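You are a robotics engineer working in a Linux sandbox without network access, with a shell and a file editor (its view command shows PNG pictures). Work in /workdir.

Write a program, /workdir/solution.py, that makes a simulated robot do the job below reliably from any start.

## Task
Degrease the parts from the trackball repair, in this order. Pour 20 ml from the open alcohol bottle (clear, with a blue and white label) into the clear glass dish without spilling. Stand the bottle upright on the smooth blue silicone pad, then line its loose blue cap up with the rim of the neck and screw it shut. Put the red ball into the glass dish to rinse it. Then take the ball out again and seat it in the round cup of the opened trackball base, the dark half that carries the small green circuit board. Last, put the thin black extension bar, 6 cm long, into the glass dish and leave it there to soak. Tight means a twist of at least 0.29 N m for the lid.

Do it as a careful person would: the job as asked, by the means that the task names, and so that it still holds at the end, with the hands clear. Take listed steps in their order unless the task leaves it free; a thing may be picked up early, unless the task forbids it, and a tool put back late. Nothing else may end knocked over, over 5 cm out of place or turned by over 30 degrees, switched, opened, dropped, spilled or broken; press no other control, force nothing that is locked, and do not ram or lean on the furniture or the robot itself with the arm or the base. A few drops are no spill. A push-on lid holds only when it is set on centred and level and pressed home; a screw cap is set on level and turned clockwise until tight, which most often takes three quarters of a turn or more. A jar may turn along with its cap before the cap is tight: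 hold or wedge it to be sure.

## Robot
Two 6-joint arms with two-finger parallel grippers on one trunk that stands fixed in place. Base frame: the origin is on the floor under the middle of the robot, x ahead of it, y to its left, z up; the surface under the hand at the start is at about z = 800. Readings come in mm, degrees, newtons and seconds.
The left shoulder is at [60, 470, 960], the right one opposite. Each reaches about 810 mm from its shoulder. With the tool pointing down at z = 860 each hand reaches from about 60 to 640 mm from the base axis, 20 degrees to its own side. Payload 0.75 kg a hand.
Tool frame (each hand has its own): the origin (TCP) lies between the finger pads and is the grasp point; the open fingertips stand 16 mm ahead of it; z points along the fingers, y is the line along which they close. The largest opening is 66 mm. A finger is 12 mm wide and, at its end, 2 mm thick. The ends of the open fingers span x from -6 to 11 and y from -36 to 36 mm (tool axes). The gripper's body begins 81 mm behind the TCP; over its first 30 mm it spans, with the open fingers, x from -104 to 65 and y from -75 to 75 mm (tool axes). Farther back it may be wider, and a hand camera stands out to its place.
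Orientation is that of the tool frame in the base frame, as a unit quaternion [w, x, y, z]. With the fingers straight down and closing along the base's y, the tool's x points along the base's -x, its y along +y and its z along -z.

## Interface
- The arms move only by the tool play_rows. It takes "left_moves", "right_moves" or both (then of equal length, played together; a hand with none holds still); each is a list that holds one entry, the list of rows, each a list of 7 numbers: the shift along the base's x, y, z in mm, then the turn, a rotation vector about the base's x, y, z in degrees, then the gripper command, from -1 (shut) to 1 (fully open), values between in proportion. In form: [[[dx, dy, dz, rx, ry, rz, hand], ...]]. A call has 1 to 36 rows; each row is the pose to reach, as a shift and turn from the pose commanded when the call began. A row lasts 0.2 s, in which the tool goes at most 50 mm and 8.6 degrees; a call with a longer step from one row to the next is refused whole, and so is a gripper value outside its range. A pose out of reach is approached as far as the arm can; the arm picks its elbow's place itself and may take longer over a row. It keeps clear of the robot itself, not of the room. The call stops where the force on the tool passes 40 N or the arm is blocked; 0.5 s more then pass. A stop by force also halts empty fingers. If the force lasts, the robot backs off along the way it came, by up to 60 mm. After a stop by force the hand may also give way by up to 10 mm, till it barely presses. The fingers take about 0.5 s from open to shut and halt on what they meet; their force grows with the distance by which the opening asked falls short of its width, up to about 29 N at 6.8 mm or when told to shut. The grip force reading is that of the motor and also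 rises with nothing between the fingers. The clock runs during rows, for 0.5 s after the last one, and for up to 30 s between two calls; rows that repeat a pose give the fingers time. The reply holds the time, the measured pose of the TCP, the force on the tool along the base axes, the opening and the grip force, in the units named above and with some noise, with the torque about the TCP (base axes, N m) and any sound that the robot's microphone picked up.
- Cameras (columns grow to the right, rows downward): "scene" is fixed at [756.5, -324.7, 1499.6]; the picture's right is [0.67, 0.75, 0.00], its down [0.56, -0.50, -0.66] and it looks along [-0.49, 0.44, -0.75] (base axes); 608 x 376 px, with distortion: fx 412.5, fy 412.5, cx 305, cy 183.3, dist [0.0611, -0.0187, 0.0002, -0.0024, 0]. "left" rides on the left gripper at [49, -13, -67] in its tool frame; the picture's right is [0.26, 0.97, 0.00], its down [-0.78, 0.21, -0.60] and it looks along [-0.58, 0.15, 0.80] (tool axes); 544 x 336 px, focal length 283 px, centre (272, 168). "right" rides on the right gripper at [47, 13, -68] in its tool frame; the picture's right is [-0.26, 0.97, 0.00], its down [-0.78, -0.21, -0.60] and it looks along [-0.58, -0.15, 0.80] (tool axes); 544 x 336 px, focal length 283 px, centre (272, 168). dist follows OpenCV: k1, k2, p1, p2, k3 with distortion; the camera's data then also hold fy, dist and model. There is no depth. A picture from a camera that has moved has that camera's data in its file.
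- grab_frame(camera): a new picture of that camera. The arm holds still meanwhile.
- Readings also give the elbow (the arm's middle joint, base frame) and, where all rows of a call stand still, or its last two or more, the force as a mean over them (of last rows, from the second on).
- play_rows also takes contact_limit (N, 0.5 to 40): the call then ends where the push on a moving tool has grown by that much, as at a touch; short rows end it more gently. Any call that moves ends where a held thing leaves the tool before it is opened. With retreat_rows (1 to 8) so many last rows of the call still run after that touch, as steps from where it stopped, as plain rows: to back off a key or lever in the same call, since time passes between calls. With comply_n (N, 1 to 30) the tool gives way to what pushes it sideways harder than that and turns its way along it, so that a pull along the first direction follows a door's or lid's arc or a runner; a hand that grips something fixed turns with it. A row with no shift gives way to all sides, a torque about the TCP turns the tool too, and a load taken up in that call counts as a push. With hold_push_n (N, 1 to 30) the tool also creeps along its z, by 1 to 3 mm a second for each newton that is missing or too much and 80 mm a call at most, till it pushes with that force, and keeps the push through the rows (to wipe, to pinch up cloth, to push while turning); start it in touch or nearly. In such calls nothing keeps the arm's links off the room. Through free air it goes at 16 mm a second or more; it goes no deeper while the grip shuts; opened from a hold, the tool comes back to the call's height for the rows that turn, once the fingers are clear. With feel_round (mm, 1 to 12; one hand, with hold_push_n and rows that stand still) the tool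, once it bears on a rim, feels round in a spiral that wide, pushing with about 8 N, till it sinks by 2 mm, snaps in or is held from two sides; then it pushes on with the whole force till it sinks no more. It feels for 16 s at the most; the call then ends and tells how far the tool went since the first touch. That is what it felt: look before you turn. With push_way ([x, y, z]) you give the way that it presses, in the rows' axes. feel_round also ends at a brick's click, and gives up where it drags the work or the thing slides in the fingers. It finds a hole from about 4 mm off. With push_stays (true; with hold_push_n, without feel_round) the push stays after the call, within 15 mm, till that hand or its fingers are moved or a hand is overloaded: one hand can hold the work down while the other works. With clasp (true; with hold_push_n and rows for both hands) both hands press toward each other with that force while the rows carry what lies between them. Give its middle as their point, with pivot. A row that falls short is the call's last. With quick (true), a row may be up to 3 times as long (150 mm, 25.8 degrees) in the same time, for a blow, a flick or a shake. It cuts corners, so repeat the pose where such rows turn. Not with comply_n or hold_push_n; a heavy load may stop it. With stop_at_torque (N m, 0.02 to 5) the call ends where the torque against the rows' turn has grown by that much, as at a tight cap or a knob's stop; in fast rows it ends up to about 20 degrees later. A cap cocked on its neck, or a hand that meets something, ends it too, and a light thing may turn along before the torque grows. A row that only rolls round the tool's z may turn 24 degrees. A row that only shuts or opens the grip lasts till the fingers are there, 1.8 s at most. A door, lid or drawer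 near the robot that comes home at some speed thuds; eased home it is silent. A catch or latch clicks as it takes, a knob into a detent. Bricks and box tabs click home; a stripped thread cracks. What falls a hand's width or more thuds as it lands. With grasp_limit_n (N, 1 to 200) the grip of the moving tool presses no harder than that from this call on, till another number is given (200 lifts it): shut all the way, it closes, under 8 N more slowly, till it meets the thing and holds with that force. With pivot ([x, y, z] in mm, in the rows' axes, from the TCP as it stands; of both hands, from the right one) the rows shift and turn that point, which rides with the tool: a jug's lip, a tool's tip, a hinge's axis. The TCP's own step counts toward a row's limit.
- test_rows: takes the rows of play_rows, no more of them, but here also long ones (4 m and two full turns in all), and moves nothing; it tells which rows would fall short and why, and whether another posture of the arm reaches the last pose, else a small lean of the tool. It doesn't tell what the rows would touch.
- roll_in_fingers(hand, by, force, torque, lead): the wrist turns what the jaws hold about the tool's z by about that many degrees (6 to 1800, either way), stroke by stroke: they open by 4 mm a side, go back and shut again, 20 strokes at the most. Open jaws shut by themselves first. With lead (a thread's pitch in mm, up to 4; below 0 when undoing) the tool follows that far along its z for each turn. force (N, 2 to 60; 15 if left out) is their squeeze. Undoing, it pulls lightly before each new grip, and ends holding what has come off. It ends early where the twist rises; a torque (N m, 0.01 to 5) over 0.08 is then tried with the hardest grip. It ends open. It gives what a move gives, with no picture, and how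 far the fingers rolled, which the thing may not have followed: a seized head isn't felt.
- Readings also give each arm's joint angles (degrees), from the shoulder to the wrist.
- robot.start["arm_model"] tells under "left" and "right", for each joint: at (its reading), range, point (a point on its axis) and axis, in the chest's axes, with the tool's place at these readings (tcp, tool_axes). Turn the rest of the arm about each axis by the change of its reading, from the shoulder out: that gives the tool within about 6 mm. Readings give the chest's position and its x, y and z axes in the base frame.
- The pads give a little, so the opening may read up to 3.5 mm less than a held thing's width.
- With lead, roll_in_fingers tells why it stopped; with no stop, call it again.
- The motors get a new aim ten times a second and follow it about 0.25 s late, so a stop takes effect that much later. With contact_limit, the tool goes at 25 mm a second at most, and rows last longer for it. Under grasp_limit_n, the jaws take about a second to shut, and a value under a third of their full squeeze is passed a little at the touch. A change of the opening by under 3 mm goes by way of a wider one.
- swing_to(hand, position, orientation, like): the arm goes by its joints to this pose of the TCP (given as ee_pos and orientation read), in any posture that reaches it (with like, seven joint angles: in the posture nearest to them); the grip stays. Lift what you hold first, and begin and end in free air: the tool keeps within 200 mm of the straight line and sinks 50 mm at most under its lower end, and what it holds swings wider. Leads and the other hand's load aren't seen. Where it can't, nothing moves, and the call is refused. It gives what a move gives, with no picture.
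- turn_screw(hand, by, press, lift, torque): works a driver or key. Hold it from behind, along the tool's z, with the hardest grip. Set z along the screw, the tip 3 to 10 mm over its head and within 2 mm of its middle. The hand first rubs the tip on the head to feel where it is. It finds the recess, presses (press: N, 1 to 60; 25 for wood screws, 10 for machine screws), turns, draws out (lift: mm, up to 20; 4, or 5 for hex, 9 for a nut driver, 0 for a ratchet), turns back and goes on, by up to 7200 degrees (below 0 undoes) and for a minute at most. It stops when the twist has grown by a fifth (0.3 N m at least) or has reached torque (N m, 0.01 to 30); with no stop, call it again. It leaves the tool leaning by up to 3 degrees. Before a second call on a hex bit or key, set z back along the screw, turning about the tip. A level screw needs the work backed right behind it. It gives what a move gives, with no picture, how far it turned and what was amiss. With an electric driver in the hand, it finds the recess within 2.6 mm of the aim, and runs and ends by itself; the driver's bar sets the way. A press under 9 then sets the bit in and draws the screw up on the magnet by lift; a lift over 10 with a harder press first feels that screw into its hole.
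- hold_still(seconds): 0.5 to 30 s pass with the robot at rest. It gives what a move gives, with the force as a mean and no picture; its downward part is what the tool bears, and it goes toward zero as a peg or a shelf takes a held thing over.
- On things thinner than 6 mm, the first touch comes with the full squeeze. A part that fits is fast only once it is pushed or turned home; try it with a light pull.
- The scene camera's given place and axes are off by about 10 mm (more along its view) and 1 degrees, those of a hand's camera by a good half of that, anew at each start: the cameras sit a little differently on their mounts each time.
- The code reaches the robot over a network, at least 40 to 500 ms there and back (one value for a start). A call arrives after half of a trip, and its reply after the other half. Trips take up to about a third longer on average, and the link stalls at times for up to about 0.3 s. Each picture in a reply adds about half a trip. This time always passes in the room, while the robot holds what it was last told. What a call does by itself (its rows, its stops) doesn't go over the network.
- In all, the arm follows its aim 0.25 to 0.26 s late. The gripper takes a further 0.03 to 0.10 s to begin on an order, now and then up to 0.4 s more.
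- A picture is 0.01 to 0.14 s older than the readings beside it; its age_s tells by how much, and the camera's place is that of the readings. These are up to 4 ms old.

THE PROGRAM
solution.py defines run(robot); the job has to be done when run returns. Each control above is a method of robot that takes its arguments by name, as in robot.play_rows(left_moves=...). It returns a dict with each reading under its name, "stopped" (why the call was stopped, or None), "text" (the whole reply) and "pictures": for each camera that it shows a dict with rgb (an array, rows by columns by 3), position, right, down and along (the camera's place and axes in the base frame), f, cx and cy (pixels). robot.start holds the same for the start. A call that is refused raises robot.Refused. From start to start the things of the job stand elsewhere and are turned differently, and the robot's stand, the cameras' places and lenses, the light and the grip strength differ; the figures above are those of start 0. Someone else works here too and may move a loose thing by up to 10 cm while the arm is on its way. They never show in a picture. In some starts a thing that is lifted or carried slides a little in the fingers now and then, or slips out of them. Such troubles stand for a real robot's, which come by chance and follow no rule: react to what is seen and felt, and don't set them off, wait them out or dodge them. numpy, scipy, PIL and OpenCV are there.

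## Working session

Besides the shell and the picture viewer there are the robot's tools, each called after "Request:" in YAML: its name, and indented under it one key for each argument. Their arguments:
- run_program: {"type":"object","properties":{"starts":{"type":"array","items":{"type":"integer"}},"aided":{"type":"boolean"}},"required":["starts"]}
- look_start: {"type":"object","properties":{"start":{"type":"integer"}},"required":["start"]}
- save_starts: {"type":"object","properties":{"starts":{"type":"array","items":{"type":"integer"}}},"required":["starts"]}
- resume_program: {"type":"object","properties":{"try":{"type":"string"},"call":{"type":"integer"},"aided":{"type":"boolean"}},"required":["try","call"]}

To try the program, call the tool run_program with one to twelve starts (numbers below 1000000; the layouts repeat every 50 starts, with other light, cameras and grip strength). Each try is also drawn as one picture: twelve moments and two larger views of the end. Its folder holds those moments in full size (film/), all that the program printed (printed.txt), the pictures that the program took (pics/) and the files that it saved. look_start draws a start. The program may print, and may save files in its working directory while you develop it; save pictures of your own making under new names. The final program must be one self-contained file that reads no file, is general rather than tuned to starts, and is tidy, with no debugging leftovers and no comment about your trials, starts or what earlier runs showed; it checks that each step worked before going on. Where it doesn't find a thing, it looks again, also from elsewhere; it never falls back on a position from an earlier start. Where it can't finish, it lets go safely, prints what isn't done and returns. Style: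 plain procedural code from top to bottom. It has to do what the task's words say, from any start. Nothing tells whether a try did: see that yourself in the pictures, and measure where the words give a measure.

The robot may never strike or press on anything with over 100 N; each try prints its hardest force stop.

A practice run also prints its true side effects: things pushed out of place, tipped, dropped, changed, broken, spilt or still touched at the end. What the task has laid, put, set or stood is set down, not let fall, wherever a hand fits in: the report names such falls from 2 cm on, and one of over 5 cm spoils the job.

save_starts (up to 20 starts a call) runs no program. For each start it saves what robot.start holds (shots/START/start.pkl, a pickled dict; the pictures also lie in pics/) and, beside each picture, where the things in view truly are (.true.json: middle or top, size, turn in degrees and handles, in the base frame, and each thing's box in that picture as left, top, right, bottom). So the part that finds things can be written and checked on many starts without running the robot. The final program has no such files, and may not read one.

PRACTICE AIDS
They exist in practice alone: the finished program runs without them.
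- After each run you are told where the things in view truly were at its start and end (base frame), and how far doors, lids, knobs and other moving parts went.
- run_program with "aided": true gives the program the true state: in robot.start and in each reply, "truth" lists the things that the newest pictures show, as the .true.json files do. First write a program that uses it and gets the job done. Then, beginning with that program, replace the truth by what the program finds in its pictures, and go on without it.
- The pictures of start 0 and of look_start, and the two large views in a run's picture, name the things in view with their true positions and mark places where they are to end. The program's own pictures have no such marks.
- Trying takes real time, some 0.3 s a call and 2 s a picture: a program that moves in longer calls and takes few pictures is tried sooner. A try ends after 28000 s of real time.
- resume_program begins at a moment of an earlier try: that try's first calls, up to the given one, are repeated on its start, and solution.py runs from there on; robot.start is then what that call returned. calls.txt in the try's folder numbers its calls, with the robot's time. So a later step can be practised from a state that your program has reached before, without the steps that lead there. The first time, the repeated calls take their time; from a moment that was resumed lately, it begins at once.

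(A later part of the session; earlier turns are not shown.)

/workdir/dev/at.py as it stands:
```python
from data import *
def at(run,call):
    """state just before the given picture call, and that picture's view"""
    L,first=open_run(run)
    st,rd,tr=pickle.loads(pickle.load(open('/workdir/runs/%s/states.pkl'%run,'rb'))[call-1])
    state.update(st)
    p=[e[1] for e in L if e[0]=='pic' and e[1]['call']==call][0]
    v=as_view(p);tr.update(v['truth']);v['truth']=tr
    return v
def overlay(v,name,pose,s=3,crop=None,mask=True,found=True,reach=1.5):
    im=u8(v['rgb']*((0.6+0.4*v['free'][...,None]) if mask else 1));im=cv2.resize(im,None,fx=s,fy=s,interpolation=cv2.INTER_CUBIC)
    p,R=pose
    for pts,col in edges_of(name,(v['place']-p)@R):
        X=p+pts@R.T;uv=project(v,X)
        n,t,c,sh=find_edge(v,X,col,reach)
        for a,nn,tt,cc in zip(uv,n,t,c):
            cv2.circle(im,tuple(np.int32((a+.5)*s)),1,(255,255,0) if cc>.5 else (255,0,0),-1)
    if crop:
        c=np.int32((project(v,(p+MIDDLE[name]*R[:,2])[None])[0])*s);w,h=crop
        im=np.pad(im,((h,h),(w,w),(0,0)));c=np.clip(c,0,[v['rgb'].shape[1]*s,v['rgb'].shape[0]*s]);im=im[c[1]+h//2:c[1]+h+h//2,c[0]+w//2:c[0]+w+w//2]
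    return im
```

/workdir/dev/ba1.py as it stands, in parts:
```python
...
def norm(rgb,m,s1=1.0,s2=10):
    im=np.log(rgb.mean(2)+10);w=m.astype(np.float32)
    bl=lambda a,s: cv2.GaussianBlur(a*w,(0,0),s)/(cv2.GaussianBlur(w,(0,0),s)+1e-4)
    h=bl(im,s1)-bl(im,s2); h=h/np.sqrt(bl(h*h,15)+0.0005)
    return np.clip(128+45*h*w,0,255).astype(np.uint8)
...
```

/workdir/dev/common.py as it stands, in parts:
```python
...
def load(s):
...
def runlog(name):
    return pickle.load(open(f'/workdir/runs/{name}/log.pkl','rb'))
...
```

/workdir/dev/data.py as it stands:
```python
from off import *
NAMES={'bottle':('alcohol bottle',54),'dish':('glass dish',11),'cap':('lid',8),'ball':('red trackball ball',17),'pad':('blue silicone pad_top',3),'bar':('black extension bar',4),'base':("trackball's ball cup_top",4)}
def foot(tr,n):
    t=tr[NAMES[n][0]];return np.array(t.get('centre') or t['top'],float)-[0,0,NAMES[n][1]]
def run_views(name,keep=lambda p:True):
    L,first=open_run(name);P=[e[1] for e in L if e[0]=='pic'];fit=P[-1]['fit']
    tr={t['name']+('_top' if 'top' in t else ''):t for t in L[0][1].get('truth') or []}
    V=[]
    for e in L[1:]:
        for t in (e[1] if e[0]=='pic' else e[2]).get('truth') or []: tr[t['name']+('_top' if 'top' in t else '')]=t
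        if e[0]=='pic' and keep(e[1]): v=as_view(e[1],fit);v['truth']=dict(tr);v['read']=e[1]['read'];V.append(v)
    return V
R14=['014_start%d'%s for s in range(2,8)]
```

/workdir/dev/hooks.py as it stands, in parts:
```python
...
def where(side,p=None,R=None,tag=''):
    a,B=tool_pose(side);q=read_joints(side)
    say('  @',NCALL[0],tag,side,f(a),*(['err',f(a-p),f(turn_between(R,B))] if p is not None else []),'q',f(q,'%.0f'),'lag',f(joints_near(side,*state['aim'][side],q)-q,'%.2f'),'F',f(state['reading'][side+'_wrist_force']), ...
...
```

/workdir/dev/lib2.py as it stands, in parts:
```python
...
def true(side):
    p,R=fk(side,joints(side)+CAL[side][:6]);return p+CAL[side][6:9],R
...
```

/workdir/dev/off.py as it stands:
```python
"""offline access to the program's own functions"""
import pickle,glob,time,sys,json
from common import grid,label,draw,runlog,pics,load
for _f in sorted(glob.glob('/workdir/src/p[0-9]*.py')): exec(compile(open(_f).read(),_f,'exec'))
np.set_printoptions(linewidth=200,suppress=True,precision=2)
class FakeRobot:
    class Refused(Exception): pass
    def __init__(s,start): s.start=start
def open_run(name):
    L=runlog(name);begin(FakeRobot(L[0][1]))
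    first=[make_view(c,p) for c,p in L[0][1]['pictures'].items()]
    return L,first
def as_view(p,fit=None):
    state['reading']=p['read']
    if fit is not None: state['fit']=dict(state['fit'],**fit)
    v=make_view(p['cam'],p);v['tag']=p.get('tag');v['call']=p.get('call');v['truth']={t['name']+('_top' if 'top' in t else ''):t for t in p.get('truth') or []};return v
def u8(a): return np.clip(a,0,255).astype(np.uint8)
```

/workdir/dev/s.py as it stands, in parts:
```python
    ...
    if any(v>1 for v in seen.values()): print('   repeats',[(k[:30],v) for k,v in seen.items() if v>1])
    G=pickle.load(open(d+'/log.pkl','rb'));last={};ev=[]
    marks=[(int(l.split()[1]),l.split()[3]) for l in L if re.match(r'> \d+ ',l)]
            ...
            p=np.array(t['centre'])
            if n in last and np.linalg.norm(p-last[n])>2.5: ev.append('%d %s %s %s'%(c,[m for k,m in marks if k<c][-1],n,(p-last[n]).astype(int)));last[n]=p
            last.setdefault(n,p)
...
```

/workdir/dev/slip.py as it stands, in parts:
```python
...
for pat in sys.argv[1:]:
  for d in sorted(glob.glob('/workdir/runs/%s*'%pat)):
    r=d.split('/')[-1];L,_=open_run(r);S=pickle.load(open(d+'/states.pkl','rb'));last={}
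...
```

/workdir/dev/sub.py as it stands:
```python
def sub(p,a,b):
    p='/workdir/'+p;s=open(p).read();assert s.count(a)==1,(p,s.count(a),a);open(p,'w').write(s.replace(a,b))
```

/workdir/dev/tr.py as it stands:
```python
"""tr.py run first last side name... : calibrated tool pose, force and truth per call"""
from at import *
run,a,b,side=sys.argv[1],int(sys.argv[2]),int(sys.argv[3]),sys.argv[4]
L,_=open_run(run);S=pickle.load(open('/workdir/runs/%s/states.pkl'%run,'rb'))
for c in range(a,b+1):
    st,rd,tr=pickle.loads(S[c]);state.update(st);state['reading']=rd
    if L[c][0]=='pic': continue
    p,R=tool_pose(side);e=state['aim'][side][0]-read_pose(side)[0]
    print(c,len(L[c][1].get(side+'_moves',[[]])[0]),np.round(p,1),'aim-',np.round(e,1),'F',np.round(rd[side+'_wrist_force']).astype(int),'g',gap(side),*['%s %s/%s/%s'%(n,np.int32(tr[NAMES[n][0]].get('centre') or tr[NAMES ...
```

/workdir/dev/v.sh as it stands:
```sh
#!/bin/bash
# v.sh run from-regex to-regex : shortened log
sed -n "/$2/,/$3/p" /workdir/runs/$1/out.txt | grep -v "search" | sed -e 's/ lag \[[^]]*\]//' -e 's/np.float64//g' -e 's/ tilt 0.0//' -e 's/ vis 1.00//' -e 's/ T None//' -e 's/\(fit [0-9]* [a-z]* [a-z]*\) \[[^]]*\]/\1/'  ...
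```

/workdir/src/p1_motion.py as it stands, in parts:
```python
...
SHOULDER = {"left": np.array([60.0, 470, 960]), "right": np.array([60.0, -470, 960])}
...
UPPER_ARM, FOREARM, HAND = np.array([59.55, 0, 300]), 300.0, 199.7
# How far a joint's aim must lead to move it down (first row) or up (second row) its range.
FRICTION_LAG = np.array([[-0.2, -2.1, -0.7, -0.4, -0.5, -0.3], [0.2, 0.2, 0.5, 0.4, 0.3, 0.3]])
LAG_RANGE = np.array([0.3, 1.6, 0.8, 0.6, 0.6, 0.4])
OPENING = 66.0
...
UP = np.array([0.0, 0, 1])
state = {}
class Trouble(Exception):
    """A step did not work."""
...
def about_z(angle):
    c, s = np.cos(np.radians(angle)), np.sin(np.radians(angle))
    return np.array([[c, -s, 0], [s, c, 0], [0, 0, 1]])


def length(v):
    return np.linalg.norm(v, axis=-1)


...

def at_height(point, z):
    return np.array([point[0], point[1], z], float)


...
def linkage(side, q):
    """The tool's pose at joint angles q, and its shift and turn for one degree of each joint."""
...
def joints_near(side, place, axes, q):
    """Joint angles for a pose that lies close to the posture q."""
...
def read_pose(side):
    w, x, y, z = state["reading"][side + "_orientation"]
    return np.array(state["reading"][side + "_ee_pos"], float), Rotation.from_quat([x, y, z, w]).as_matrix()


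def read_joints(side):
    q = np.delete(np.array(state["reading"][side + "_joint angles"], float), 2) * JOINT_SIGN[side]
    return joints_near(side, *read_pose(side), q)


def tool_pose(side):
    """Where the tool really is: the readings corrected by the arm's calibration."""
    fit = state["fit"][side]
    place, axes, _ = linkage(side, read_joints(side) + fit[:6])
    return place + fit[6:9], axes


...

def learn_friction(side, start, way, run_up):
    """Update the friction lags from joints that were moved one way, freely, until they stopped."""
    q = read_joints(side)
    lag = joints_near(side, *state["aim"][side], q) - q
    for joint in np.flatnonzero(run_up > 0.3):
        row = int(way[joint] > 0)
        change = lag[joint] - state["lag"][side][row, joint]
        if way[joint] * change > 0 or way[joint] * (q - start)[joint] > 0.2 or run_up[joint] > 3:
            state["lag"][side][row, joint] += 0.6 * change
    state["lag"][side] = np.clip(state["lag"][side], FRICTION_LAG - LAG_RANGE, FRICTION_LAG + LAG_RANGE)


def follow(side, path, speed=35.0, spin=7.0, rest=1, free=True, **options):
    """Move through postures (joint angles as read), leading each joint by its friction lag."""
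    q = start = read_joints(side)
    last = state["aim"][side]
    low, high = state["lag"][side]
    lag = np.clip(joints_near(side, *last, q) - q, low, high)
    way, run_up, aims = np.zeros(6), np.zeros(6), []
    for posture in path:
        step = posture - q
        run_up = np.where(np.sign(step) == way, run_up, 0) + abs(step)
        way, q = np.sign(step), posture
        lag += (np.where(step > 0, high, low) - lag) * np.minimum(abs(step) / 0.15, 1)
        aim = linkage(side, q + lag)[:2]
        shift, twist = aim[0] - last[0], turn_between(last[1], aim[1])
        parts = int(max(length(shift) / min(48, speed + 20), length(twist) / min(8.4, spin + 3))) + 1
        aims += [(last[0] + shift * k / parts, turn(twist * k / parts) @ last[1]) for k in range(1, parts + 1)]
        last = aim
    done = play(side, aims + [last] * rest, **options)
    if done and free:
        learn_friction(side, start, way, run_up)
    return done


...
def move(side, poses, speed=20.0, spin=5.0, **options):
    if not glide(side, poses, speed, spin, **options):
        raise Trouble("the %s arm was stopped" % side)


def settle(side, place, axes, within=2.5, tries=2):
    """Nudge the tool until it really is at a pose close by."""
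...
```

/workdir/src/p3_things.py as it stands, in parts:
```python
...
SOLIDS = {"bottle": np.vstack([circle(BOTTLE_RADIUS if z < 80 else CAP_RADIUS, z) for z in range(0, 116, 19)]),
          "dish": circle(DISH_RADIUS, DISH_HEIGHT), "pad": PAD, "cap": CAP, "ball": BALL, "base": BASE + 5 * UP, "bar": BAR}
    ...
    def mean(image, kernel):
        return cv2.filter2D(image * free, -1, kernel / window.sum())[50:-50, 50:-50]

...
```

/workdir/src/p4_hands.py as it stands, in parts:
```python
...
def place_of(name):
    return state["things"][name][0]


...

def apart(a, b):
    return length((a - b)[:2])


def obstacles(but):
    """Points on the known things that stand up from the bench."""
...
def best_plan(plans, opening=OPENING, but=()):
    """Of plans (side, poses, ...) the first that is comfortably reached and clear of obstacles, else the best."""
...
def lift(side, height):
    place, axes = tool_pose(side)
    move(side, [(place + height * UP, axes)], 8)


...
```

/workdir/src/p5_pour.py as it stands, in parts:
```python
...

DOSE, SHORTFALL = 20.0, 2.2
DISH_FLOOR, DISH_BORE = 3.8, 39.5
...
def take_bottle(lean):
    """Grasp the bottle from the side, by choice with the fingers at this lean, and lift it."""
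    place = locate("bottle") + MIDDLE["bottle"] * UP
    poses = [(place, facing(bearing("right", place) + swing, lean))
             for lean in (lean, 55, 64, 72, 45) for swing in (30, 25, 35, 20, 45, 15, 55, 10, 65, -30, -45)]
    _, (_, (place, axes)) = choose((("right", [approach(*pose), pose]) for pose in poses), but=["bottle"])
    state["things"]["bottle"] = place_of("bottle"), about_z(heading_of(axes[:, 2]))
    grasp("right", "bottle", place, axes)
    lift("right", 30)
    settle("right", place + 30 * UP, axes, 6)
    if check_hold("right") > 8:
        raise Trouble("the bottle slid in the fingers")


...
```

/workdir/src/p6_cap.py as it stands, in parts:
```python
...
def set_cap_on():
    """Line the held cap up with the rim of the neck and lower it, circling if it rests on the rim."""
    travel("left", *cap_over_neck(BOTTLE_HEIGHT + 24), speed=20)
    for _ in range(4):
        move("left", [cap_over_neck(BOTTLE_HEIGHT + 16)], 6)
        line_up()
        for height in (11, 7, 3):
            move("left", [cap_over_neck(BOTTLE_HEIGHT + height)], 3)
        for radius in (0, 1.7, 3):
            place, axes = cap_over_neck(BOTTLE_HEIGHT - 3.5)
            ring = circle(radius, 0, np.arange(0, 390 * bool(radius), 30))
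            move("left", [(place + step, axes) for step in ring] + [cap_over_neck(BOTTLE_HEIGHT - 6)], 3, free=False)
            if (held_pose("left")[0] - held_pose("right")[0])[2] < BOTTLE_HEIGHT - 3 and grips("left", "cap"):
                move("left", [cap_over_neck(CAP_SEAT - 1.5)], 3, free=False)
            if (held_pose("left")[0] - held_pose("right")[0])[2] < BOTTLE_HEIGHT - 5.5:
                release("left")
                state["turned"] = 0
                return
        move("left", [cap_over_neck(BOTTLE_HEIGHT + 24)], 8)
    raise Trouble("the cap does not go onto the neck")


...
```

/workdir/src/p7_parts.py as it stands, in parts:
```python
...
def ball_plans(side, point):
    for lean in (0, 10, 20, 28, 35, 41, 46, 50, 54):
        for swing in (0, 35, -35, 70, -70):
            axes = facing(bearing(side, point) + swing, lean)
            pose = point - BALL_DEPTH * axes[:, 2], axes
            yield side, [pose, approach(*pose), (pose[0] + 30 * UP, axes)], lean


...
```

```bash
cd /workdir/dev && python3 tr.py 022_start20 374 392 left ball dish; python3 tr.py 022_start20 413 424 right bar; ./v.sh 022_start20 '> 421' 'zzzz' 160 | head -50
```

```text
374 2 [ 244.8  379.5 1064.1] aim- [-0.1 -0.2  2.8] F [ 1  2 -1] g 43.0 ball [ 387 -176  821]/1/-85.0 dish [ 388 -176  811]/0/-90.0
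375 25 [ 364.6 -141.9  877.6] aim- [ 1.3 -2.6  6.8] F [ 2 -6  6] g 43.0 ball [ 387 -176  821]/1/-85.0 dish [ 388 -176  811]/0/-90.0
377 5 [ 375.9 -163.9  848.5] aim- [ 3.9 -3.5 12.4] F [-14  30   0] g 43.0 ball [ 387 -176  821]/1/-85.0 dish [ 388 -176  811]/0/-90.0
379 5 [ 379.9 -171.7  829. ] aim- [ 4.1 -3.9 11.4] F [-9 19  5] g 43.0 ball [ 387 -176  821]/1/-85.0 dish [ 388 -176  811]/0/-90.0
380 2 [ 380.4 -172.2  828.2] aim- [ 3.6 -3.3 12.2] F [-16  30   3] g 32.2 ball [ 386 -177  821]/2/-85.0 dish [ 388 -176  811]/0/-90.0
381 5 [ 379.4 -169.4  839.8] aim- [ 4.  -7.4 43.9] F [  5 -12  -7] g 32.2 ball [ 384 -175  832]/1/-85.0 dish [ 388 -176  811]/0/-90.0
382 29 [570.5 139.7 862.6] aim- [ 4.8 -1.3 30.9] F [ 22 -10  -6] g 32.2 ball [574 134 857]/6/-93.0 dish [ 431 -109  811]/0/-110.0
384 4 [584.8  99.2 861.7] aim- [ 1.5 -3.7 13.5] F [-21  11   1] g 32.2 ball [589  93 856]/6/-93.0 dish [ 431 -109  811]/0/-110.0
386 3 [585.7 101.7 849.5] aim- [2.4 0.8 6.8] F [ 4 -3  5] g 32.2 ball [590  96 844]/6/-93.0 dish [ 431 -109  811]/0/-110.0
387 2 [585.6 102.2 847.3] aim- [2.1 0.8 5.6] F [ 6 -2  5] g 32.2 ball [590  96 842]/6/-93.0 dish [ 431 -109  811]/0/-110.0
388 4 [585.4 102.5 841.7] aim- [2.  0.4 2.9] F [ 2 -2  5] g 32.2 ball [590  96 836]/6/-92.0 dish [ 431 -109  811]/0/-110.0
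389 2 [585.4 102.7 841.5] aim- [ 2.6 -0.   7.4] F [0 0 5] g 32.2 ball [590  97 836]/6/-92.0 dish [ 431 -109  811]/0/-110.0
390 2 [585.5 103.4 840.8] aim- [ 2.5 -0.7  8. ] F [-2  3  3] g 43.0 ball [591  95 824]/7/-93.0 dish [ 431 -109  811]/0/-110.0
391 5 [584.3 103.3 851.2] aim- [ 7.1 -3.4 39. ] F [-3  0 -8] g 43.0 ball [591  95 824]/7/-93.0 dish [ 431 -109  811]/0/-110.0
392 6 [574.3 136.4 890.6] aim- [ 1.4  0.  29.2] F [ 19 -10  -6] g 43.0 ball [591  95 824]/7/-93.0 dish [ 431 -109  811]/0/-110.0
413 28 [527.3 -24.2 872.3] aim- [3.1 0.  5. ] F [4 4 7] g 24.1 bar [558   0 807]/90/-90.0
415 5 [542.6 -10.4 841.7] aim- [5.5 1.9 9.7] F [-20 -20   1] g 24.1 bar [558   0 807]/90/-90.0
417 6 [550.9  -3.4 823.2] aim- [5.4 2.  5.9] F [-20 -18   6] g 24.1 bar [558   0 807]/90/-90.0
418 2 [552.   -4.  821.8] aim- [4.3 2.6 7.3] F [-19 -18   6] g 11.9 bar [558   2 807]/90/-91.0
419 2 [551.9  -4.3 821.5] aim- [-1.7 -3.1 -3.5] F [20 20  7] g 11.5 bar [558   2 807]/90/-91.0
420 2 [552.5  -4.5 823.4] aim- [-2.3 -2.9 -5.4] F [10 11  8] g 6.3 bar [557   2 807]/90/-81.0
421 5 [552.7  -5.5 828.1] aim- [0. 0. 0.] F [12 12  2] g 0.0 bar [556   6 807]/90/-81.0
422 0 [552.5  -5.6 827.8] aim- [0.2 0.1 0.3] F [11 11  1] g 0.0 bar [556   6 807]/90/-81.0
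423 2 [553.6  -4.4 830.3] aim- [-0.1  0.5  0.5] F [-18 -17  -1] g 0.0 bar [556   6 807]/90/-81.0
424 2 [554.1  -4.9 830.5] aim- [-0.6  1.   0.3] F [-11 -12  -2] g 15.0 bar [556   6 807]/90/-81.0
> 421 739.2 clear_hands
> 422 740.2 put_back right
  @ 422  right [552.5 -5.6 827.8] q [43 54 54 -1 36 28] F [11.2 10.8 0.8] M [-0.24 0.18 0.00] gap 0.0
< release bar[556 6 807]/90/-81.0 -> bar[556 6 807]/90/-81.0
> 430 754.5 soak_bar
  fit 433 dish r moved [0.4 -0.2 -0.3] sup 0.94 err [-1.9 -1.6 -0.3] T 0
  fit 436 bar r moved [1.0 0.6 0.1] sup 0.69 err [-1.2 -1.3 -0.2] T 90
  room 23.9 right choose move_bar
> grasp right bar lean 40 swing -18
  fit 439 bar r moved [0.5 0.1 0.0] sup 0.84 err [-0.7 -1.2 -0.2] T 90
  fit 441 bar r moved [0.4 -0.1 0.4] sup 0.76 err [-0.3 -1.3 0.3] T 90
  @ 445  right [548.7 1.7 820.1] err [1.4 0.7 2.4] [0.1 -0.4 0.0] q [48 55 57 -26 33 40] F [-9.2 -9.9 4.3] M [0.07 -0.26 0.09] gap 7.0
    bar[556 6 807]/91/-63.0
  fit 447 bar r moved [0.4 -0.2 -1.3] tilt 1.9 sup 0.72 vis 0.36 err [0.2 -1.3 -0.9] T 92
  room 0.0 None choose move_bar
  TROUBLE 447 soak_bar no hand can get there
> 447 782.2 clear_hands
> 448 783.3 put_back right
  @ 448  right [547.2 -1.0 827.3] q [48 54 57 -24 34 39] F [3.6 4.6 -9.1] M [0.19 -0.28 0.20] gap 7.0
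< release bar[554 3 814]/92/-61.0 -> bar[555 3 807]/90/-64.0
> 456 797.1 soak_bar
  fit 459 dish r moved [-0.1 0.0 -0.2] sup 0.93 err [-2.0 -1.6 -0.2] T 0
  fit 462 bar r moved [0.4 0.5 0.2] sup 0.73 err [-1.3 -1.6 -0.1] T 90
> grasp right bar lean 40 swing -18
  fit 465 bar r moved [2.0 1.1 0.1] sup 0.84 err [0.7 -0.6 -0.0] T 90
  fit 467 bar r moved [0.1 0.3 0.1] sup 0.85 vis 0.73 err [0.8 -0.3 0.0] T 90
  @ 471  right [548.0 1.7 820.0] err [1.8 3.9 2.2] [0.4 -0.4 0.3] q [48 55 57 -26 32 41] F [6.5 9.9 5.8] M [-0.03 -0.11 -0.02] gap 7.0
    bar[554 5 807]/90/-65.0
  fit 473 bar r moved [-0.6 -0.1 0.6] tilt 2.8 sup 0.45 vis 0.34 err [0.5 -0.6 0.9] T 90
  room 0.0 None choose move_bar
  TROUBLE 473 soak_bar no hand can get there
> 473 824.7 clear_hands
> 474 825.8 put_back right
> 474 825.8 carry right
  fit 476 bar r moved [-1.8 -1.3 -2.2] tilt 2.5 sup 0.58 vis 0.38 err [-1.2 -0.9 -1.7] T 90
  @ 478  right [551.7 1.8 820.1] q [48 55 56 -25 33 40] F [-1.2 -0.1 7.0] M [-0.27 0.32 -0.14] gap 7.0
< release bar[557 5 807]/90/-65.0 -> bar[558 5 807]/90/-64.0
> 486 846.2 soak_bar
  fit 489 dish r moved [0.1 0.1 -0.2] sup 0.94 err [-1.9 -1.5 -0.2] T 0
  fit 492 bar r moved [1.9 1.2 0.2] sup 0.70 err [-1.1 -1.2 -0.1] T 90
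> grasp right bar lean 40 swing -24
  fit 495 bar r moved [1.5 0.8 0.1] sup 0.85 err [0.4 -0.4 0.0] T 90
  fit 497 bar r moved [-1.8 -0.7 0.1] sup 0.70 vis 0.84 err [-1.4 -1.1 0.2] T 90
  @ 501  right [550.9 1.7 821.1] err [1.4 2.0 3.3] [0.2 -0.5 0.2] q [47 54 57 -22 31 47] F [6.9 7.4 4.6] M [-0.19 0.21 -0.11] gap 7.0
    bar[558 7 807]/90/-69.0
  fit 503 bar r moved [-0.0 -0.1 -0.5] tilt 7.5 sup 0.64 vis 0.39 err [-1.6 -2.0 -1.3] T 90
  room 0.8 right choose move_bar
> 503 873.7 carry right
  fit 506 dish r moved [-0.4 -0.7 -0.2] sup 0.70 vis 0.64 err [-2.3 -2.2 -0.4] T 0
  fit 507 bar r moved [-0.1 2.1 -1.7] tilt 1.1 sup 0.60 vis 0.39 err [-1.9 1.6 -2.2] T 90
```

```bash
cd /workdir/dev && cat > t.py <<'EOF'
from at import *
rows=[]
for d in sorted(glob.glob('/workdir/runs/02[12]*')):
    r=d.split('/')[-1];L,_=open_run(r);S=pickle.load(open(d+'/states.pkl','rb'));prev={}
    for c in sorted(S):
        st,rd,tr=pickle.loads(S[c]);state.update(st);state['reading']=rd
        if c==0 or L[c][0]!='play_rows': continue
        side='left' if 'left_moves' in L[c][1] else 'right'
        q=read_joints(side);lag=joints_near(side,*state['aim'][side],q)-q
        if side in prev:
            dq=q-prev[side];p,R=read_pose(side);w=p-HAND*R[:,2]
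            rows.append([int(r[2])*100+int(r.split('start')[1]),side=='left',apart(w,SHOULDER[side]),apart(p,SHOULDER[side]),len(L[c][1][side+'_moves'][0]),*dq,*lag,*q])
        prev[side]=q
    del L,S
A=np.array(rows);np.save('/tmp/lag.npy',A)
EOF
python3 t.py; cat > t2.py <<'EOF'
import numpy as np
np.set_printoptions(linewidth=200,suppress=True,precision=2)
A=np.load('/tmp/lag.npy');A=A[A[:,4]<9];reach=(A[:,2]+A[:,3])/2
for j in (1,2):
  for sgn in (-1,1):
    m=(sgn*A[:,5+j]>0.5)
    print('joint',j,sgn,[(lo,m2.sum(),np.percentile(A[m2,11+j],(10,50,90)).round(1).tolist()) for lo in range(350,750,70) for m2 in [m&(reach>=lo)&(reach<lo+70)] if m2.sum()>2])
m=A[:,6]<-.5
for r in np.unique(A[:,0]):
    print(int(r),[np.percentile(A[k,12]/reach[k]*500,(20,50,80)).round(1).tolist() for s in (0,1) for k in [m&(A[:,0]==r)&(A[:,1]==s)] if k.sum()],end='; ')
EOF
python3 t2.py
```

```text
joint 1 -1 [(350, np.int64(35), [-2.4, -2.2, -1.9]), (420, np.int64(61), [-2.6, -2.4, -2.2]), (490, np.int64(92), [-3.0, -2.8, -2.6]), (560, np.int64(114), [-3.3, -3.0, -2.8]), (630, np.int64(12), [-3.6, -3.4, -2.8])]
joint 1 1 [(350, np.int64(69), [-0.3, -0.1, 0.1]), (420, np.int64(119), [-0.4, -0.2, -0.0]), (490, np.int64(128), [-0.5, -0.3, -0.1]), (560, np.int64(231), [-0.6, -0.4, -0.1]), (630, np.int64(29), [-0.8, -0.4, -0.1])]
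joint 2 -1 [(350, np.int64(47), [-0.9, -0.8, -0.5]), (420, np.int64(75), [-1.0, -0.7, -0.5]), (490, np.int64(102), [-1.1, -0.7, -0.4]), (560, np.int64(217), [-1.2, -0.8, -0.2]), (630, np.int64(29), [-1.6, -0.8, -0.3])]
joint 2 1 [(350, np.int64(27), [-0.1, 0.1, 0.3]), (420, np.int64(133), [-0.3, -0.0, 0.4]), (490, np.int64(108), [-0.4, 0.0, 0.4]), (560, np.int64(107), [-0.4, -0.0, 0.4]), (630, np.int64(9), [-0.3, 0.1, 0.3])]
100 [[-2.9, -2.7, -2.6], [-2.2, -1.0, -0.8]]; 101 [[-2.8, -2.6, -2.5], [-1.5, -1.2, -0.9]]; 102 [[-2.8, -2.7, -2.6], [-1.0, -0.9, -0.9]]; 104 [[-2.7, -2.5, -2.5], [-1.6, -1.2, -1.0]]; 106 [[-2.8, -2.7, -2.5], [-2.5, -1.6, -0.8]]; 107 [[-2.7, -2.6, -2.5], [-1.6, -1.4, -1.2]]; 113 [[-2.6, -2.6, -2.4], [-2.6, -1.7, -0.7]]; 114 [[-2.8, -2.7, -2.4], [-2.1, -1.1, -1.0]]; 115 [[-2.8, -2.7, -2.6], [-2.4, -2.3, -1.2]]; 116 [[-2.7, -2.6, -2.4], [-2.7, -2.6, -1.8]]; 117 [[-2.7, -2.5, -2.5], [-0.6, -0.5, -0.5]]; 119 [[-2.8, -2.7, -2.6], [-1.3, -1.3, -1.3]]; 202 [[-2.8, -2.7, -2.6], [-0.7, -0.6, -0.5]]; 216 [[-2.7, -2.6, -2.3], [-2.6, -2.4, -0.7]]; 219 [[-2.7, -2.6, -2.6], [-2.5, -2.5, -0.9]]; 220 [[-2.8, -2.6, -2.4], [-2.8, -2.3, -0.8]]; 222 [[-2.8, -2.6, -2.5], [-2.4, -2.0, -0.8]]; 223 [[-2.7, -2.5, -2.4], [-2.5, -1.8, -1.1]]; 
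```

```bash
cd /workdir/dev && cat > t2.py <<'EOF'
from off import *
A=np.load('/tmp/lag.npy');A=A[(A[:,1]==0)|(A[:,4]>9)]
def lev(q,back):
    p,R,s=linkage('right',q);return s[2]-back*np.radians(np.cross(s[3:].T,R[:,2]))[:,2]
for back in (0,100,200):
  T=np.array([lev(a[17:],back) for a in A])
  for j in (1,2,3,4) if back else range(6):
    o=[]
    for sgn in (-1,1):
        m=(sgn*A[:,5+j]>0.5)&(A[:,4]<9);x,y=T[m,j],A[m,11+j]
        c=least_squares(lambda c:c[0]+c[1]*x-y,[0,0],loss='cauchy',f_scale=.1).x
        o.append('n%d a %.2f b %.3f mad %.2f (plain %.2f %.2f) lever %.1f'%(m.sum(),*c,np.median(abs(c[0]+c[1]*x-y)),np.median(y),np.median(abs(y-np.median(y))),x.mean()))
    print(back,j,*o)
EOF
python3 t2.py
```

```text
0 0 n121 a -0.15 b 0.000 mad 0.06 (plain -0.15 0.06) lever 0.0 n143 a 0.13 b 0.000 mad 0.07 (plain 0.13 0.07) lever 0.0
0 1 n296 a -1.01 b 0.178 mad 0.16 (plain -2.77 0.26) lever -9.5 n457 a 0.21 b 0.050 mad 0.11 (plain -0.27 0.12) lever -9.6
0 2 n364 a -0.66 b 0.023 mad 0.16 (plain -0.78 0.17) lever -5.8 n269 a -0.10 b -0.021 mad 0.18 (plain 0.02 0.17) lever -5.7
0 3 n218 a 0.03 b 0.123 mad 0.25 (plain 0.06 0.28) lever 0.7 n323 a 0.09 b 0.159 mad 0.24 (plain 0.22 0.28) lever 0.8
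0 4 n426 a -0.13 b 0.044 mad 0.16 (plain -0.11 0.16) lever 0.5 n288 a 0.19 b 0.076 mad 0.15 (plain 0.21 0.17) lever 0.3
0 5 n348 a -0.13 b 0.000 mad 0.23 (plain -0.14 0.23) lever -0.0 n236 a 0.03 b 0.000 mad 0.24 (plain 0.03 0.24) lever 0.0
100 1 n296 a -0.38 b 0.262 mad 0.11 (plain -2.77 0.26) lever -8.8 n457 a 0.34 b 0.068 mad 0.10 (plain -0.27 0.12) lever -9.0
100 2 n364 a -0.51 b 0.056 mad 0.16 (plain -0.78 0.17) lever -5.1 n269 a 0.16 b 0.028 mad 0.17 (plain 0.02 0.17) lever -5.1
100 3 n218 a 0.03 b 0.247 mad 0.25 (plain 0.06 0.28) lever 0.3 n323 a 0.09 b 0.318 mad 0.24 (plain 0.22 0.28) lever 0.4
100 4 n426 a -0.13 b 0.087 mad 0.16 (plain -0.11 0.16) lever 0.3 n288 a 0.19 b 0.153 mad 0.15 (plain 0.21 0.17) lever 0.1
200 1 n296 a -0.67 b 0.249 mad 0.14 (plain -2.77 0.26) lever -8.1 n457 a 0.32 b 0.071 mad 0.11 (plain -0.27 0.12) lever -8.3
200 2 n364 a -0.52 b 0.061 mad 0.16 (plain -0.78 0.17) lever -4.4 n269 a 0.43 b 0.092 mad 0.17 (plain 0.02 0.17) lever -4.5
200 3 n218 a 0.03 b -82.030 mad 0.25 (plain 0.06 0.28) lever -0.0 n323 a 0.09 b -105.525 mad 0.24 (plain 0.22 0.28) lever -0.0
200 4 n426 a -0.13 b -29.044 mad 0.16 (plain -0.11 0.16) lever -0.0 n288 a 0.19 b -50.770 mad 0.15 (plain 0.21 0.17) lever -0.0
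```

```bash
cd /workdir/dev && cat > moved.py <<'EOF'
"""moved.py prefix: jumps of any thing between calls while no tool is near"""
import sys,glob,pickle,numpy as np
for pat in sys.argv[1:]:
  for d in sorted(glob.glob('/workdir/runs/%s*'%pat)):
    try: G=pickle.load(open(d+'/log.pkl','rb'))
    except Exception: continue
    last={};near={};ev=[]
    for c,e in enumerate(G):
        r=e[1] if e[0] in('pic','start') else e[2]
        if not isinstance(r,dict): continue
        tools=[np.array(r[s+'_ee_pos']) for s in('left','right') if s+'_ee_pos' in r]
        for n,p in last.items():
            if any(np.linalg.norm(t-p)<40 for t in tools): near[n]=1
        for t in r.get('truth') or []:
            if 'centre' not in t: continue
            n=t['name'];p=np.array(t['centre'])
            if n in last and n not in near and 15<np.linalg.norm(p-last[n])<130: ev.append('%d %s %s'%(c,n,(p-last[n]).astype(int)))
            last[n]=p
    print(d.split('/')[-1].replace('_start','/'),len(G),ev[:3] or '',end='; ')
EOF
python3 moved.py 01 02; grep -h -A1 "^  @.*gap [67]\.[0-9]$" ../runs/0{19,20,21,22}*/out.txt | grep " err " | sed -e 's/.*err \(\[[^]]*\]\).*q \(\[[^]]*\]\).*gap/\1 \2/' | paste - - -
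```

```text
010/0 44 ; 011/0 41 ; 012/0 38 ['0 small nut socket [ 0 48  0]', '1 small nut socket [  0 -48   0]', '1 small nut socket [ 0 48  0]']; 013/0 140 ['9 small nut socket [  0 -48   0]', '12 small nut socket [ 0 48  0]']; 013/1 119 ; 013/9 64 ; 014/2 61 ['22 small nut socket [ 0 48  0]', '22 small nut socket [  0 -48   0]', '34 small nut socket [ 0 48  0]']; 014/3 68 ['59 small nut socket [ 0 47  0]', '60 small nut socket [  0 -47   0]', '60 small nut socket [ 0 47  0]']; 014/4 69 ['47 small nut socket [  0 -48   0]', '59 small nut socket [ 0 48  0]', '60 small nut socket [  0 -48   0]']; 014/5 69 ['15 small nut socket [ 0 48  0]', '15 small nut socket [  0 -48   0]', '16 small nut socket [ 0 48  0]']; 014/6 69 ['59 small nut socket [ 0 48  0]', '60 small nut socket [  0 -48   0]', '60 small nut socket [ 0 48  0]']; 014/7 68 ['22 small nut socket [  0 -48   0]', '59 small nut socket [ 0 48  0]', '60 small nut socket [  0 -48   0]']; 015/4 280 ['209 small nut socket [  0 -48   0]', '209 small nut socket [ 0 48  0]', '210 small nut socket [  0 -48   0]']; 015/7 278 ['22 small nut socket [  0 -48   0]', '51 small nut socket [ 0 48  0]', '104 small nut socket [  0 -48   0]']; 016/5 267 ['15 small nut socket [ 0 48  0]', '15 small nut socket [  0 -48   0]', '16 small nut socket [ 0 48  0]']; 017/5 226 ['15 small nut socket [ 0 48  0]', '15 small nut socket [  0 -48   0]', '16 small nut socket [ 0 48  0]']; 017/8 157 ['12 small nut socket [ 0 48  0]', '22 small nut socket [  0 -48   0]', '119 cotton swab [-10  21   0]']; 018/5 568 ['15 small nut socket [ 0 48  0]', '15 small nut socket [  0 -48   0]', '16 small nut socket [ 0 48  0]']; 018/8 534 ['12 small nut socket [ 0 48  0]', '22 small nut socket [  0 -48   0]', '71 small nut socket [ 0 48  0]']; 019/3 264 ; 019/5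 527 ['15 small nut socket [ 0 48  0]', '15 small nut socket [  0 -48   0]', '16 small nut socket [ 0 48  0]']; 019/8 441 ['12 small nut socket [ 0 48  0]', '22 small nut socket [  0 -48   0]', '126 small nut socket [ 0 48  0]']; 019/9 336 ['12 small nut socket [ 0 48  0]', '13 small nut socket [  0 -48   0]', '22 small nut socket [ 0 48  0]']; 020/10 326 ['56 small nut socket [ 0 47  0]', '68 small nut socket [  0 -47   0]', '126 small nut socket [ 0 47  0]']; 020/11 338 ['15 small nut socket [ 0 47  0]', '15 small nut socket [  0 -47   0]', '16 small nut socket [ 0 47  0]']; 020/12 367 ['23 small nut socket [ 0 48  0]', '23 small nut socket [  0 -48   0]', '60 small nut socket [ 0 48  0]']; 020/18 382 ['15 small nut socket [ 0 48  0]', '114 rechargeable battery [22  0  0]', '115 rechargeable battery [-22   0   0]']; 020/19 172 ['12 small nut socket [  0 -48   0]', '15 small nut socket [ 0 48  0]', '23 small nut socket [  0 -48   0]']; 020/3 368 ['166 small nut socket [ 0 47  0]', '167 small nut socket [  0 -47   0]', '167 small nut socket [ 0 47  0]']; 021/0 397 ['10 small nut socket [  0 -48   0]', '12 small nut socket [ 0 48  0]', '23 small nut socket [  0 -48   0]']; 021/1 389 ['23 small nut socket [  0 -48   0]', '120 small nut socket [ 0 48  0]', '322 small nut socket [  0 -48   0]']; 021/13 388 ['126 small nut socket [ 0 47  0]', '151 cotton swab [-9 21  0]', '152 cotton swab [  9 -21   0]']; 021/14 410 ['129 small nut socket [ 0 48  0]', '353 small nut socket [  0 -48   0]']; 021/15 469 ['23 small nut socket [ 0 48  0]', '397 small nut socket [  0 -48   0]']; 021/16 417 ['23 small nut socket [ 0 47  0]', '69 small nut socket [  0 -47   0]', '124 small nut socket [ 0 47  0]']; 021/17 493 ['23 small nut socket [  0 -48   0]', '131 small nut socket [ 0 48  0]', '133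 small nut socket [  0 -48   0]']; 021/19 420 ['12 small nut socket [  0 -48   0]', '15 small nut socket [ 0 48  0]', '23 small nut socket [  0 -48   0]']; 021/2 647 ['23 small nut socket [ 0 48  0]', '23 small nut socket [  0 -48   0]', '35 small nut socket [ 0 48  0]']; 021/4 549 ['79 glass dish [ 36 -25   0]', '241 cotton swab [16  8  2]', '280 small nut socket [  0 -48   0]']; 021/6 391 ['277 cotton swab [ 10 -21   0]']; 021/7 905 ['23 small nut socket [  0 -48   0]', '57 small nut socket [ 0 48  0]', '129 small nut socket [  0 -48   0]']; 022/16 389 ['23 small nut socket [ 0 47  0]', '57 small nut socket [  0 -47   0]', '57 small nut socket [ 0 47  0]']; 022/19 362 ['12 small nut socket [  0 -48   0]', '15 small nut socket [ 0 48  0]', '23 small nut socket [  0 -48   0]']; 022/2 359 ['23 small nut socket [ 0 48  0]', '23 small nut socket [  0 -48   0]', '35 small nut socket [ 0 48  0]']; 022/20 527 ['395 small nut socket [ 0 47  0]', '396 small nut socket [  0 -47   0]', '396 small nut socket [ 0 47  0]']; 022/22 364 ['12 small nut socket [  0 -48   0]', '15 small nut socket [ 0 48  0]', '23 small nut socket [  0 -48   0]']; 022/23 357 ['151 cotton swab [-9 21  0]', '152 cotton swab [  9 -21   0]', '152 cotton swab [-9 21  0]']; [0.5 1.6 3.7] [45 54 53 -21 50 56] 7.2	[1.7 0.1 2.4] [52 26 102 -6 53 98] 7.2	[1.3 -0.1 3.3] [54 32 93 -11 69 119] 7.2
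[2.5 1.3 4.3] [46 55 52 -25 50 60] 6.2	[-1.2 0.4 2.6] [44 54 52 -15 51 52] 7.3	[2.2 0.2 3.5] [43 53 57 -18 46 45] 6.2
[2.8 1.1 2.8] [45 55 53 -21 50 58] 7.2	[1.5 -0.6 3.6] [41 51 57 -14 55 54] 7.2	[-0.0 1.0 4.7] [49 53 60 -31 29 67] 6.5
[1.0 2.9 5.2] [48 54 58 -27 32 62] 6.5	[4.5 2.4 4.3] [46 56 51 -24 50 53] 7.0	[3.6 0.5 2.2] [39 53 53 -10 58 46] 7.0
[0.7 1.0 4.1] [44 53 54 -14 46 44] 6.9	[5.3 0.6 4.2] [45 56 52 -23 50 54] 7.0	[3.7 0.7 2.5] [44 54 55 -19 46 37] 7.1
[2.7 -0.6 2.2] [40 53 53 -14 59 49] 7.3	[2.8 0.8 3.9] [45 54 55 -23 48 62] 6.8	[0.2 1.4 3.5] [43 54 53 -17 52 57] 7.0
[2.9 2.2 3.7] [46 55 53 -24 49 58] 7.1	[2.0 0.7 3.8] [45 54 54 -22 49 54] 7.2	[5.5 1.2 4.2] [40 54 51 -14 60 53] 7.2
[1.9 2.3 5.6] [43 54 55 -1 35 28] 6.3	[1.4 0.7 2.4] [48 55 57 -26 33 40] 7.0	[1.8 3.9 2.2] [48 55 57 -26 32 41] 7.0
[1.4 2.0 3.3] [47 54 57 -22 31 47] 7.0	[4.6 2.3 3.6] [41 54 52 -7 50 44] 6.5	[5.0 0.4 3.7] [45 55 53 -22 47 44] 7.1
```

```bash
cd /workdir/dev && sed -i "s/            if 'centre' not in t: continue/            if 'centre' not in t or t['name'] in('small nut socket','cotton swab','rechargeable battery'): continue/; s/^    print(d.split/    if ev: print(d.split/" moved.py && python3 moved.py 01 02 | cut -c1-1500
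```

```text
017/5 226 ['55 glass dish [51 -6  0]']; 019/5 527 ['337 cream microswitch button [-7 16  0]', '337 yellow microswitch button [-6 17  0]', '337 far board screw [-5 17  0]']; 019/8 441 ['399 small black screw [-17  15   0]']; 021/4 549 ['79 glass dish [ 36 -25   0]']; 022/19 362 ['300 small black screw [-17  15   0]']; 
```

```bash
cd /workdir/dev && cat > lay.py <<'EOF'
from at import *
import json
L,_=open_run('020_start19');S=pickle.load(open('/workdir/runs/020_start19/states.pkl','rb'))
st,rd,tr=pickle.loads(S[50]);state.update(st);state['reading']=rd;state['fit']={k:np.zeros(15) for k in state['fit']}
def truth(s):
    T={}
    for f in glob.glob('/workdir/shots/%d/**/*.true.json'%s,recursive=True):
        J=json.load(open(f))
        for t in (J if isinstance(J,list) else J['things']): T[t['name']+('_top' if 'top' in t else '')]=t
    return T
def layout(s):
    T=truth(s);state['things']={n:(foot(T,n),about_z(90*(n in('bar','pad')))) for n in SOLIDS};return T
EOF
cat > t.py <<'EOF'
from lay import *
o=[]
for s in range(40):
    layout(s);y0=place_of('pad')[1]-150;o.append('%d:%+d d%s b%s'%(s,y0,np.int32(place_of('dish')[:2]-[0,y0]),np.int32(place_of('bottle')[:2]-[0,y0])))
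print('; '.join(o))
layout(20)
for d in range(700,790,10):
    p=SHOULDER['left']+d*about_z(-63)[:,0];state['things']['dish']=(at_height(p,800),np.eye(3))
    plan,room=best_plan(ball_plans('left',at_height(p,821)),43,['ball']);p2,r2=best_plan(ball_plans('left',at_height(p,834)),43,['ball','dish']);print(d,plan and plan[2],round(room,1),'cup',p2 and p2[2],round(r2,1),end=' | ')
print([ (j['range']) for j in L[0][1]['arm_model']['right']['joints']] if 'joints' in L[0][1]['arm_model']['right'] else L[0][1]['arm_model']['right'])
EOF
python3 t.py
```

```text
0:+0 d[400 -87] b[317  31]; 1:-50 d[396 -73] b[378  30]; 2:-50 d[ 348 -199] b[313   6]; 3:+50 d[ 391 -159] b[254  67]; 4:+0 d[ 376 -146] b[296 -36]; 5:+0 d[ 319 -145] b[309 -29]; 6:+0 d[ 374 -172] b[357 -22]; 7:-50 d[ 352 -136] b[297  39]; 8:+0 d[429 -80] b[327 -63]; 9:+0 d[ 362 -157] b[264  23]; 10:+0 d[ 312 -120] b[278  -1]; 11:+0 d[ 361 -143] b[304 108]; 12:-50 d[401 -86] b[409  20]; 13:+0 d[ 381 -140] b[312 138]; 14:+0 d[ 348 -110] b[291  78]; 15:+0 d[440 -90] b[354 -75]; 16:+0 d[ 381 -149] b[384  23]; 17:-50 d[ 391 -123] b[240 -14]; 18:+50 d[310 -96] b[262  45]; 19:+0 d[447 -60] b[ 350 -104]; 20:+50 d[ 388 -226] b[324 118]; 21:+50 d[391 -99] b[276  79]; 22:+0 d[ 326 -118] b[368  44]; 23:+0 d[439 -66] b[ 331 -127]; 24:-50 d[407 -83] b[265  12]; 25:-50 d[ 407 -221] b[335 -96]; 26:+0 d[ 335 -159] b[270 -32]; 27:+0 d[ 317 -129] b[353 -11]; 28:+0 d[ 377 -134] b[280  17]; 29:+0 d[392 -69] b[279   3]; 30:+0 d[ 370 -107] b[372  28]; 31:+0 d[418 -94] b[365  29]; 32:-50 d[ 383 -211] b[323  55]; 33:+0 d[ 339 -142] b[308  40]; 34:-50 d[ 347 -135] b[399  32]; 35:+0 d[ 324 -120] b[328   2]; 36:+0 d[341 -85] b[281  18]; 37:+50 d[ 369 -198] b[267 -13]; 38:+0 d[ 297 -116] b[245  67]; 39:+50 d[413 -83] b[298 -53]
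700 35 6.8 cup 41 24.0 | 710 35 6.8 cup 41 20.2 | 720 41 4.9 cup 41 13.8 | 730 41 3.8 cup 46 13.9 | 740 46 1.4 cup 46 6.7 | 750 None 0 cup 50 4.6 | 760 None 0 cup None 0 | 770 None 0 cup None 0 | 780 None 0 cup None 0 | {'at': [49.29, 2.22, 0.0, 73.1, 0.06, 105.18, 49.31], 'range': [[-175.0, 175.0], [-104.0, 70.0], [0.0, 0.0], [2.0, 178.0], [-175.0, 175.0], [-105.0, 126.0], [-175.0, 175.0]], 'point': [[60.0, -470.0, -48.1], [60.0, -470.0, 0.0], [60.0, -470.0, 0.0], [106.4, -416.1, 297.5], [232.6, -269.5, 348.2], [295.7, -196.1, 373.5], [295.0, -196.8, 268.8]], 'axis': [[0.0, 0.0, 1.0], [-0.758, 0.6522, 0.0], [0.0, 0.0, 0.0], [-0.758, 0.6522, 0.0], [0.6309, 0.7332, 0.2535], [-0.7582, 0.6521, 0.001], [-0.0064, -0.006, -1.0]], 'slides': [False, False, False, False, False, False, False], 'tcp': [294.5, -197.3, 173.8], 'tool_axes': [[-1.0, 0.001, 0.0056], [0.0009, 1.0, -0.006], [-0.0056, -0.006, -1.0]]}
```

```bash
cd /workdir/dev && cat > /tmp/ed.py <<'EOF'
import sys,re;sys.path.insert(0,'/workdir/dev')
from sub import sub
P='src/p1_motion.py'
sub(P,'''FRICTION_LAG = np.array([[-0.2, -2.1, -0.7, -0.4, -0.5, -0.3], [0.2, 0.2, 0.5, 0.4, 0.3, 0.3]])
LAG_RANGE = np.array([0.3, 1.6, 0.8, 0.6, 0.6, 0.4])''','''FRICTION_LAG = np.array([[-0.17, -2.7, -0.8, -0.3, -0.4, -0.3], [0.17, -0.27, 0.15, 0.4, 0.3, 0.3]])
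LAG_RANGE = np.array([0.3, 1.0, 0.8, 0.7, 0.6, 0.4])''')
sub(P,'''def learn_friction(''','''def strain(side, q):
    """How the friction lags scale with the posture: the shoulder bears more, the farther out the hand is."""
    place, axes, _ = linkage(side, q)
    return np.array([1, 0.15 + apart(place - 0.5 * HAND * axes[:, 2], SHOULDER[side]) / 590, 1, 1, 1, 1])


def learn_friction(''')
sub(P,'''    lag = joints_near(side, *state["aim"][side], q) - q
''','''    lag = (joints_near(side, *state["aim"][side], q) - q) / strain(side, q)
''')
sub(P,'''    low, high = state["lag"][side]
    lag = np.clip(joints_near(side, *last, q) - q, low, high)
''','''    lag = np.clip(joints_near(side, *last, q) - q, *state["lag"][side] * strain(side, q))
''')
sub(P,'''        lag += (np.where(step > 0, high, low) - lag)''','''        low, high = state["lag"][side] * strain(side, q)
        lag += (np.where(step > 0, high, low) - lag)''')
sub(P,'''def at_height(''','''def apart(a, b):
    return length((a - b)[:2])


def at_height(''')
P='src/p4_hands.py'
sub(P,'''def apart(a, b):
    return length((a - b)[:2])


''','')
sub(P,'''    move(side, [(place + height * UP, axes)], 8)
''','''    for _ in range(4):
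        move(side, [(place + height * UP, axes)], 8)
        if tool_pose(side)[0][2] > place[2] + 0.8 * height:
            return
    raise Trouble("the %s hand does not rise" % side)
''')
sub('src/p5_pour.py','''    settle("right", place + 30 * UP, axes, 6)
''','')
sub('src/p5_pour.py','20.0, 2.2','20.0, 2.5')
EOF
python3 /tmp/ed.py; ./v.sh 022_start16 take_bottle 'put_back' 200 | head -14; python3 tr.py 022_start16 72 77 right bottle
```

```text
> 63 168.4 take_bottle
  fit 66 bottle r moved [0.6 1.5 0.1] sup 0.67 err [1.3 1.3 1.6] T 0
> grasp right bottle lean 57 swing 30
  fit 69 bottle r moved [0.7 0.7 -1.6] sup 0.52 vis 0.68 err [2.0 2.0 -0.0] T 0
  fit 71 bottle r moved [0.3 0.5 -0.2] sup 0.53 vis 0.77 err [2.3 2.5 -0.3] T 0
  @ 73  right [386.3 26.7 858.2] err [1.0 2.4 -1.3] [0.3 -0.2 0.2] q [47 37 94 89 34 -115] F [-10.4 -11.0 4.5] M [0.09 0.12 0.06] gap 42.3
    bottle[384 23 854]/0/-126.0
  fit 77 bottle r moved [0.1 -0.1 0.4] tilt 2.4 sup 0.00 vis 0.63 err [2.1 2.2 15.9] T 1
  fit 77 bottle r moved [0.4 5.8 -5.3] tilt 6.4 sup 0.37 vis 0.67 err [2.0 2.6 1.9] T 1
  fit 77 bottle r moved [-0.1 -3.8 -4.4] tilt 6.1 sup 0.37 vis 0.67 err [2.1 3.0 2.2] T 1
  fit 77 bottle r moved [-0.0 -7.9 -7.1] tilt 3.0 sup 0.00 vis 0.62 err [2.5 4.4 7.9] T 1
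  fit 77 bottle r moved [0.4 -1.8 -0.3] tilt 4.3 sup 0.10 vis 0.61 err [2.7 6.0 23.6] T 1
  fit 77 bottle r moved [0.3 3.7 0.6] tilt 3.1 sup 0.10 vis 0.55 err [2.0 1.5 25.1] T 1
  fit 77 bottle r moved [0.7 9.6 8.5] tilt 1.7 sup 0.13 vis 0.57 err [2.1 2.0 24.6] T 1
72 6 [385.4  25.2 857.9] aim- [3.4 4.4 8.3] F [-10 -12   5] g 66.0 bottle [384  23 854]/0/-126.0
73 2 [386.3  26.7 858.2] aim- [2.6 3.  8. ] F [-10 -11   4] g 42.3 bottle [384  23 854]/0/-126.0
74 5 [386.   26.7 875. ] aim- [ 2.8  4.7 31.6] F [ 0  0 -7] g 42.0 bottle [383  23 855]/1/-126.0
75 2 [384.8  23.1 881.4] aim- [ 1.5  1.6 28.1] F [ 12  12 -10] g 42.0 bottle [382  19 862]/1/-126.0
76 2 [385.1  23.6 886. ] aim- [ 0.9  1.7 28.5] F [12 13 -8] g 42.0 bottle [383  20 866]/1/-126.0
```

```bash
cd /workdir/dev && cat > t.py <<'EOF'
from at import *
import re
for d in sorted(glob.glob('/workdir/runs/02[12]*')):
    r=d.split('/')[-1];L=runlog(r);T=open(d+'/out.txt').read().split('\n');o=[]
    for i,l in enumerate(T):
        if l.startswith('> grasp right bottle') and 'lean 85' not in l:
            c=int([x for x in T[i:i+5] if x.startswith('  @')][0].split()[1]);z=lambda k:[t['centre'][2] for t in L[k][2]['truth'] if t['name']=='alcohol bottle'][0]-L[k][2]['right_ee_pos'][2]
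            o.append('g%.1f/%.1f F%.0f/%.0f s%.0f'%(L[c][2]['right_finger_gap'],L[c+1][2]['right_finger_gap'],L[c][2]['right_finger_force'],L[c+1][2]['right_finger_force'],z(c)-z(c+1)))
    print(r[2]+r[9:],' | '.join(o[:3]))
EOF
python3 t.py
```

```text
10 g42.1/42.1 F29/29 s-1 | g42.1/42.1 F29/29 s-1
11 g41.6/41.6 F28/28 s-1 | g41.6/41.6 F29/28 s-1
113 g42.0/42.0 F34/33 s1 | g41.7/41.7 F33/33 s0
114 g41.8/41.8 F27/27 s-1 | g41.8/41.8 F27/27 s-0
115 g41.8/41.8 F32/32 s-0 | g41.6/41.6 F32/32 s-0 | g42.4/42.4 F32/32 s-1
116 g42.7/42.7 F33/33 s-1 | g41.7/41.7 F33/33 s-1
117 g42.3/42.3 F29/28 s0 | g42.0/42.0 F29/29 s0
119 g40.7/40.7 F25/24 s-0 | g40.3/40.3 F24/24 s-0
12 g42.0/42.0 F31/31 s-1 | g41.8/41.8 F31/31 s-2 | g42.0/42.0 F31/31 s-1
14 g42.2/42.0 F33/33 s19 | g42.0/42.0 F33/33 s0 | g42.2/42.2 F33/33 s-0
16 g42.0/42.0 F33/33 s0 | g41.7/41.7 F33/33 s-0
17 g42.8/42.8 F27/27 s0 | g42.7/42.7 F27/27 s0 | g42.5/42.5 F27/27 s0
216 g42.3/42.0 F34/33 s15 | g42.2/42.2 F33/33 s0
219 g40.9/40.9 F24/24 s-1
22 g42.0/42.0 F31/31 s-1
220 g42.3/42.3 F31/30 s0 | g42.0/42.0 F31/31 s0
222 g41.4/41.4 F33/33 s0
223 g40.6/40.6 F32/33 s-2
```

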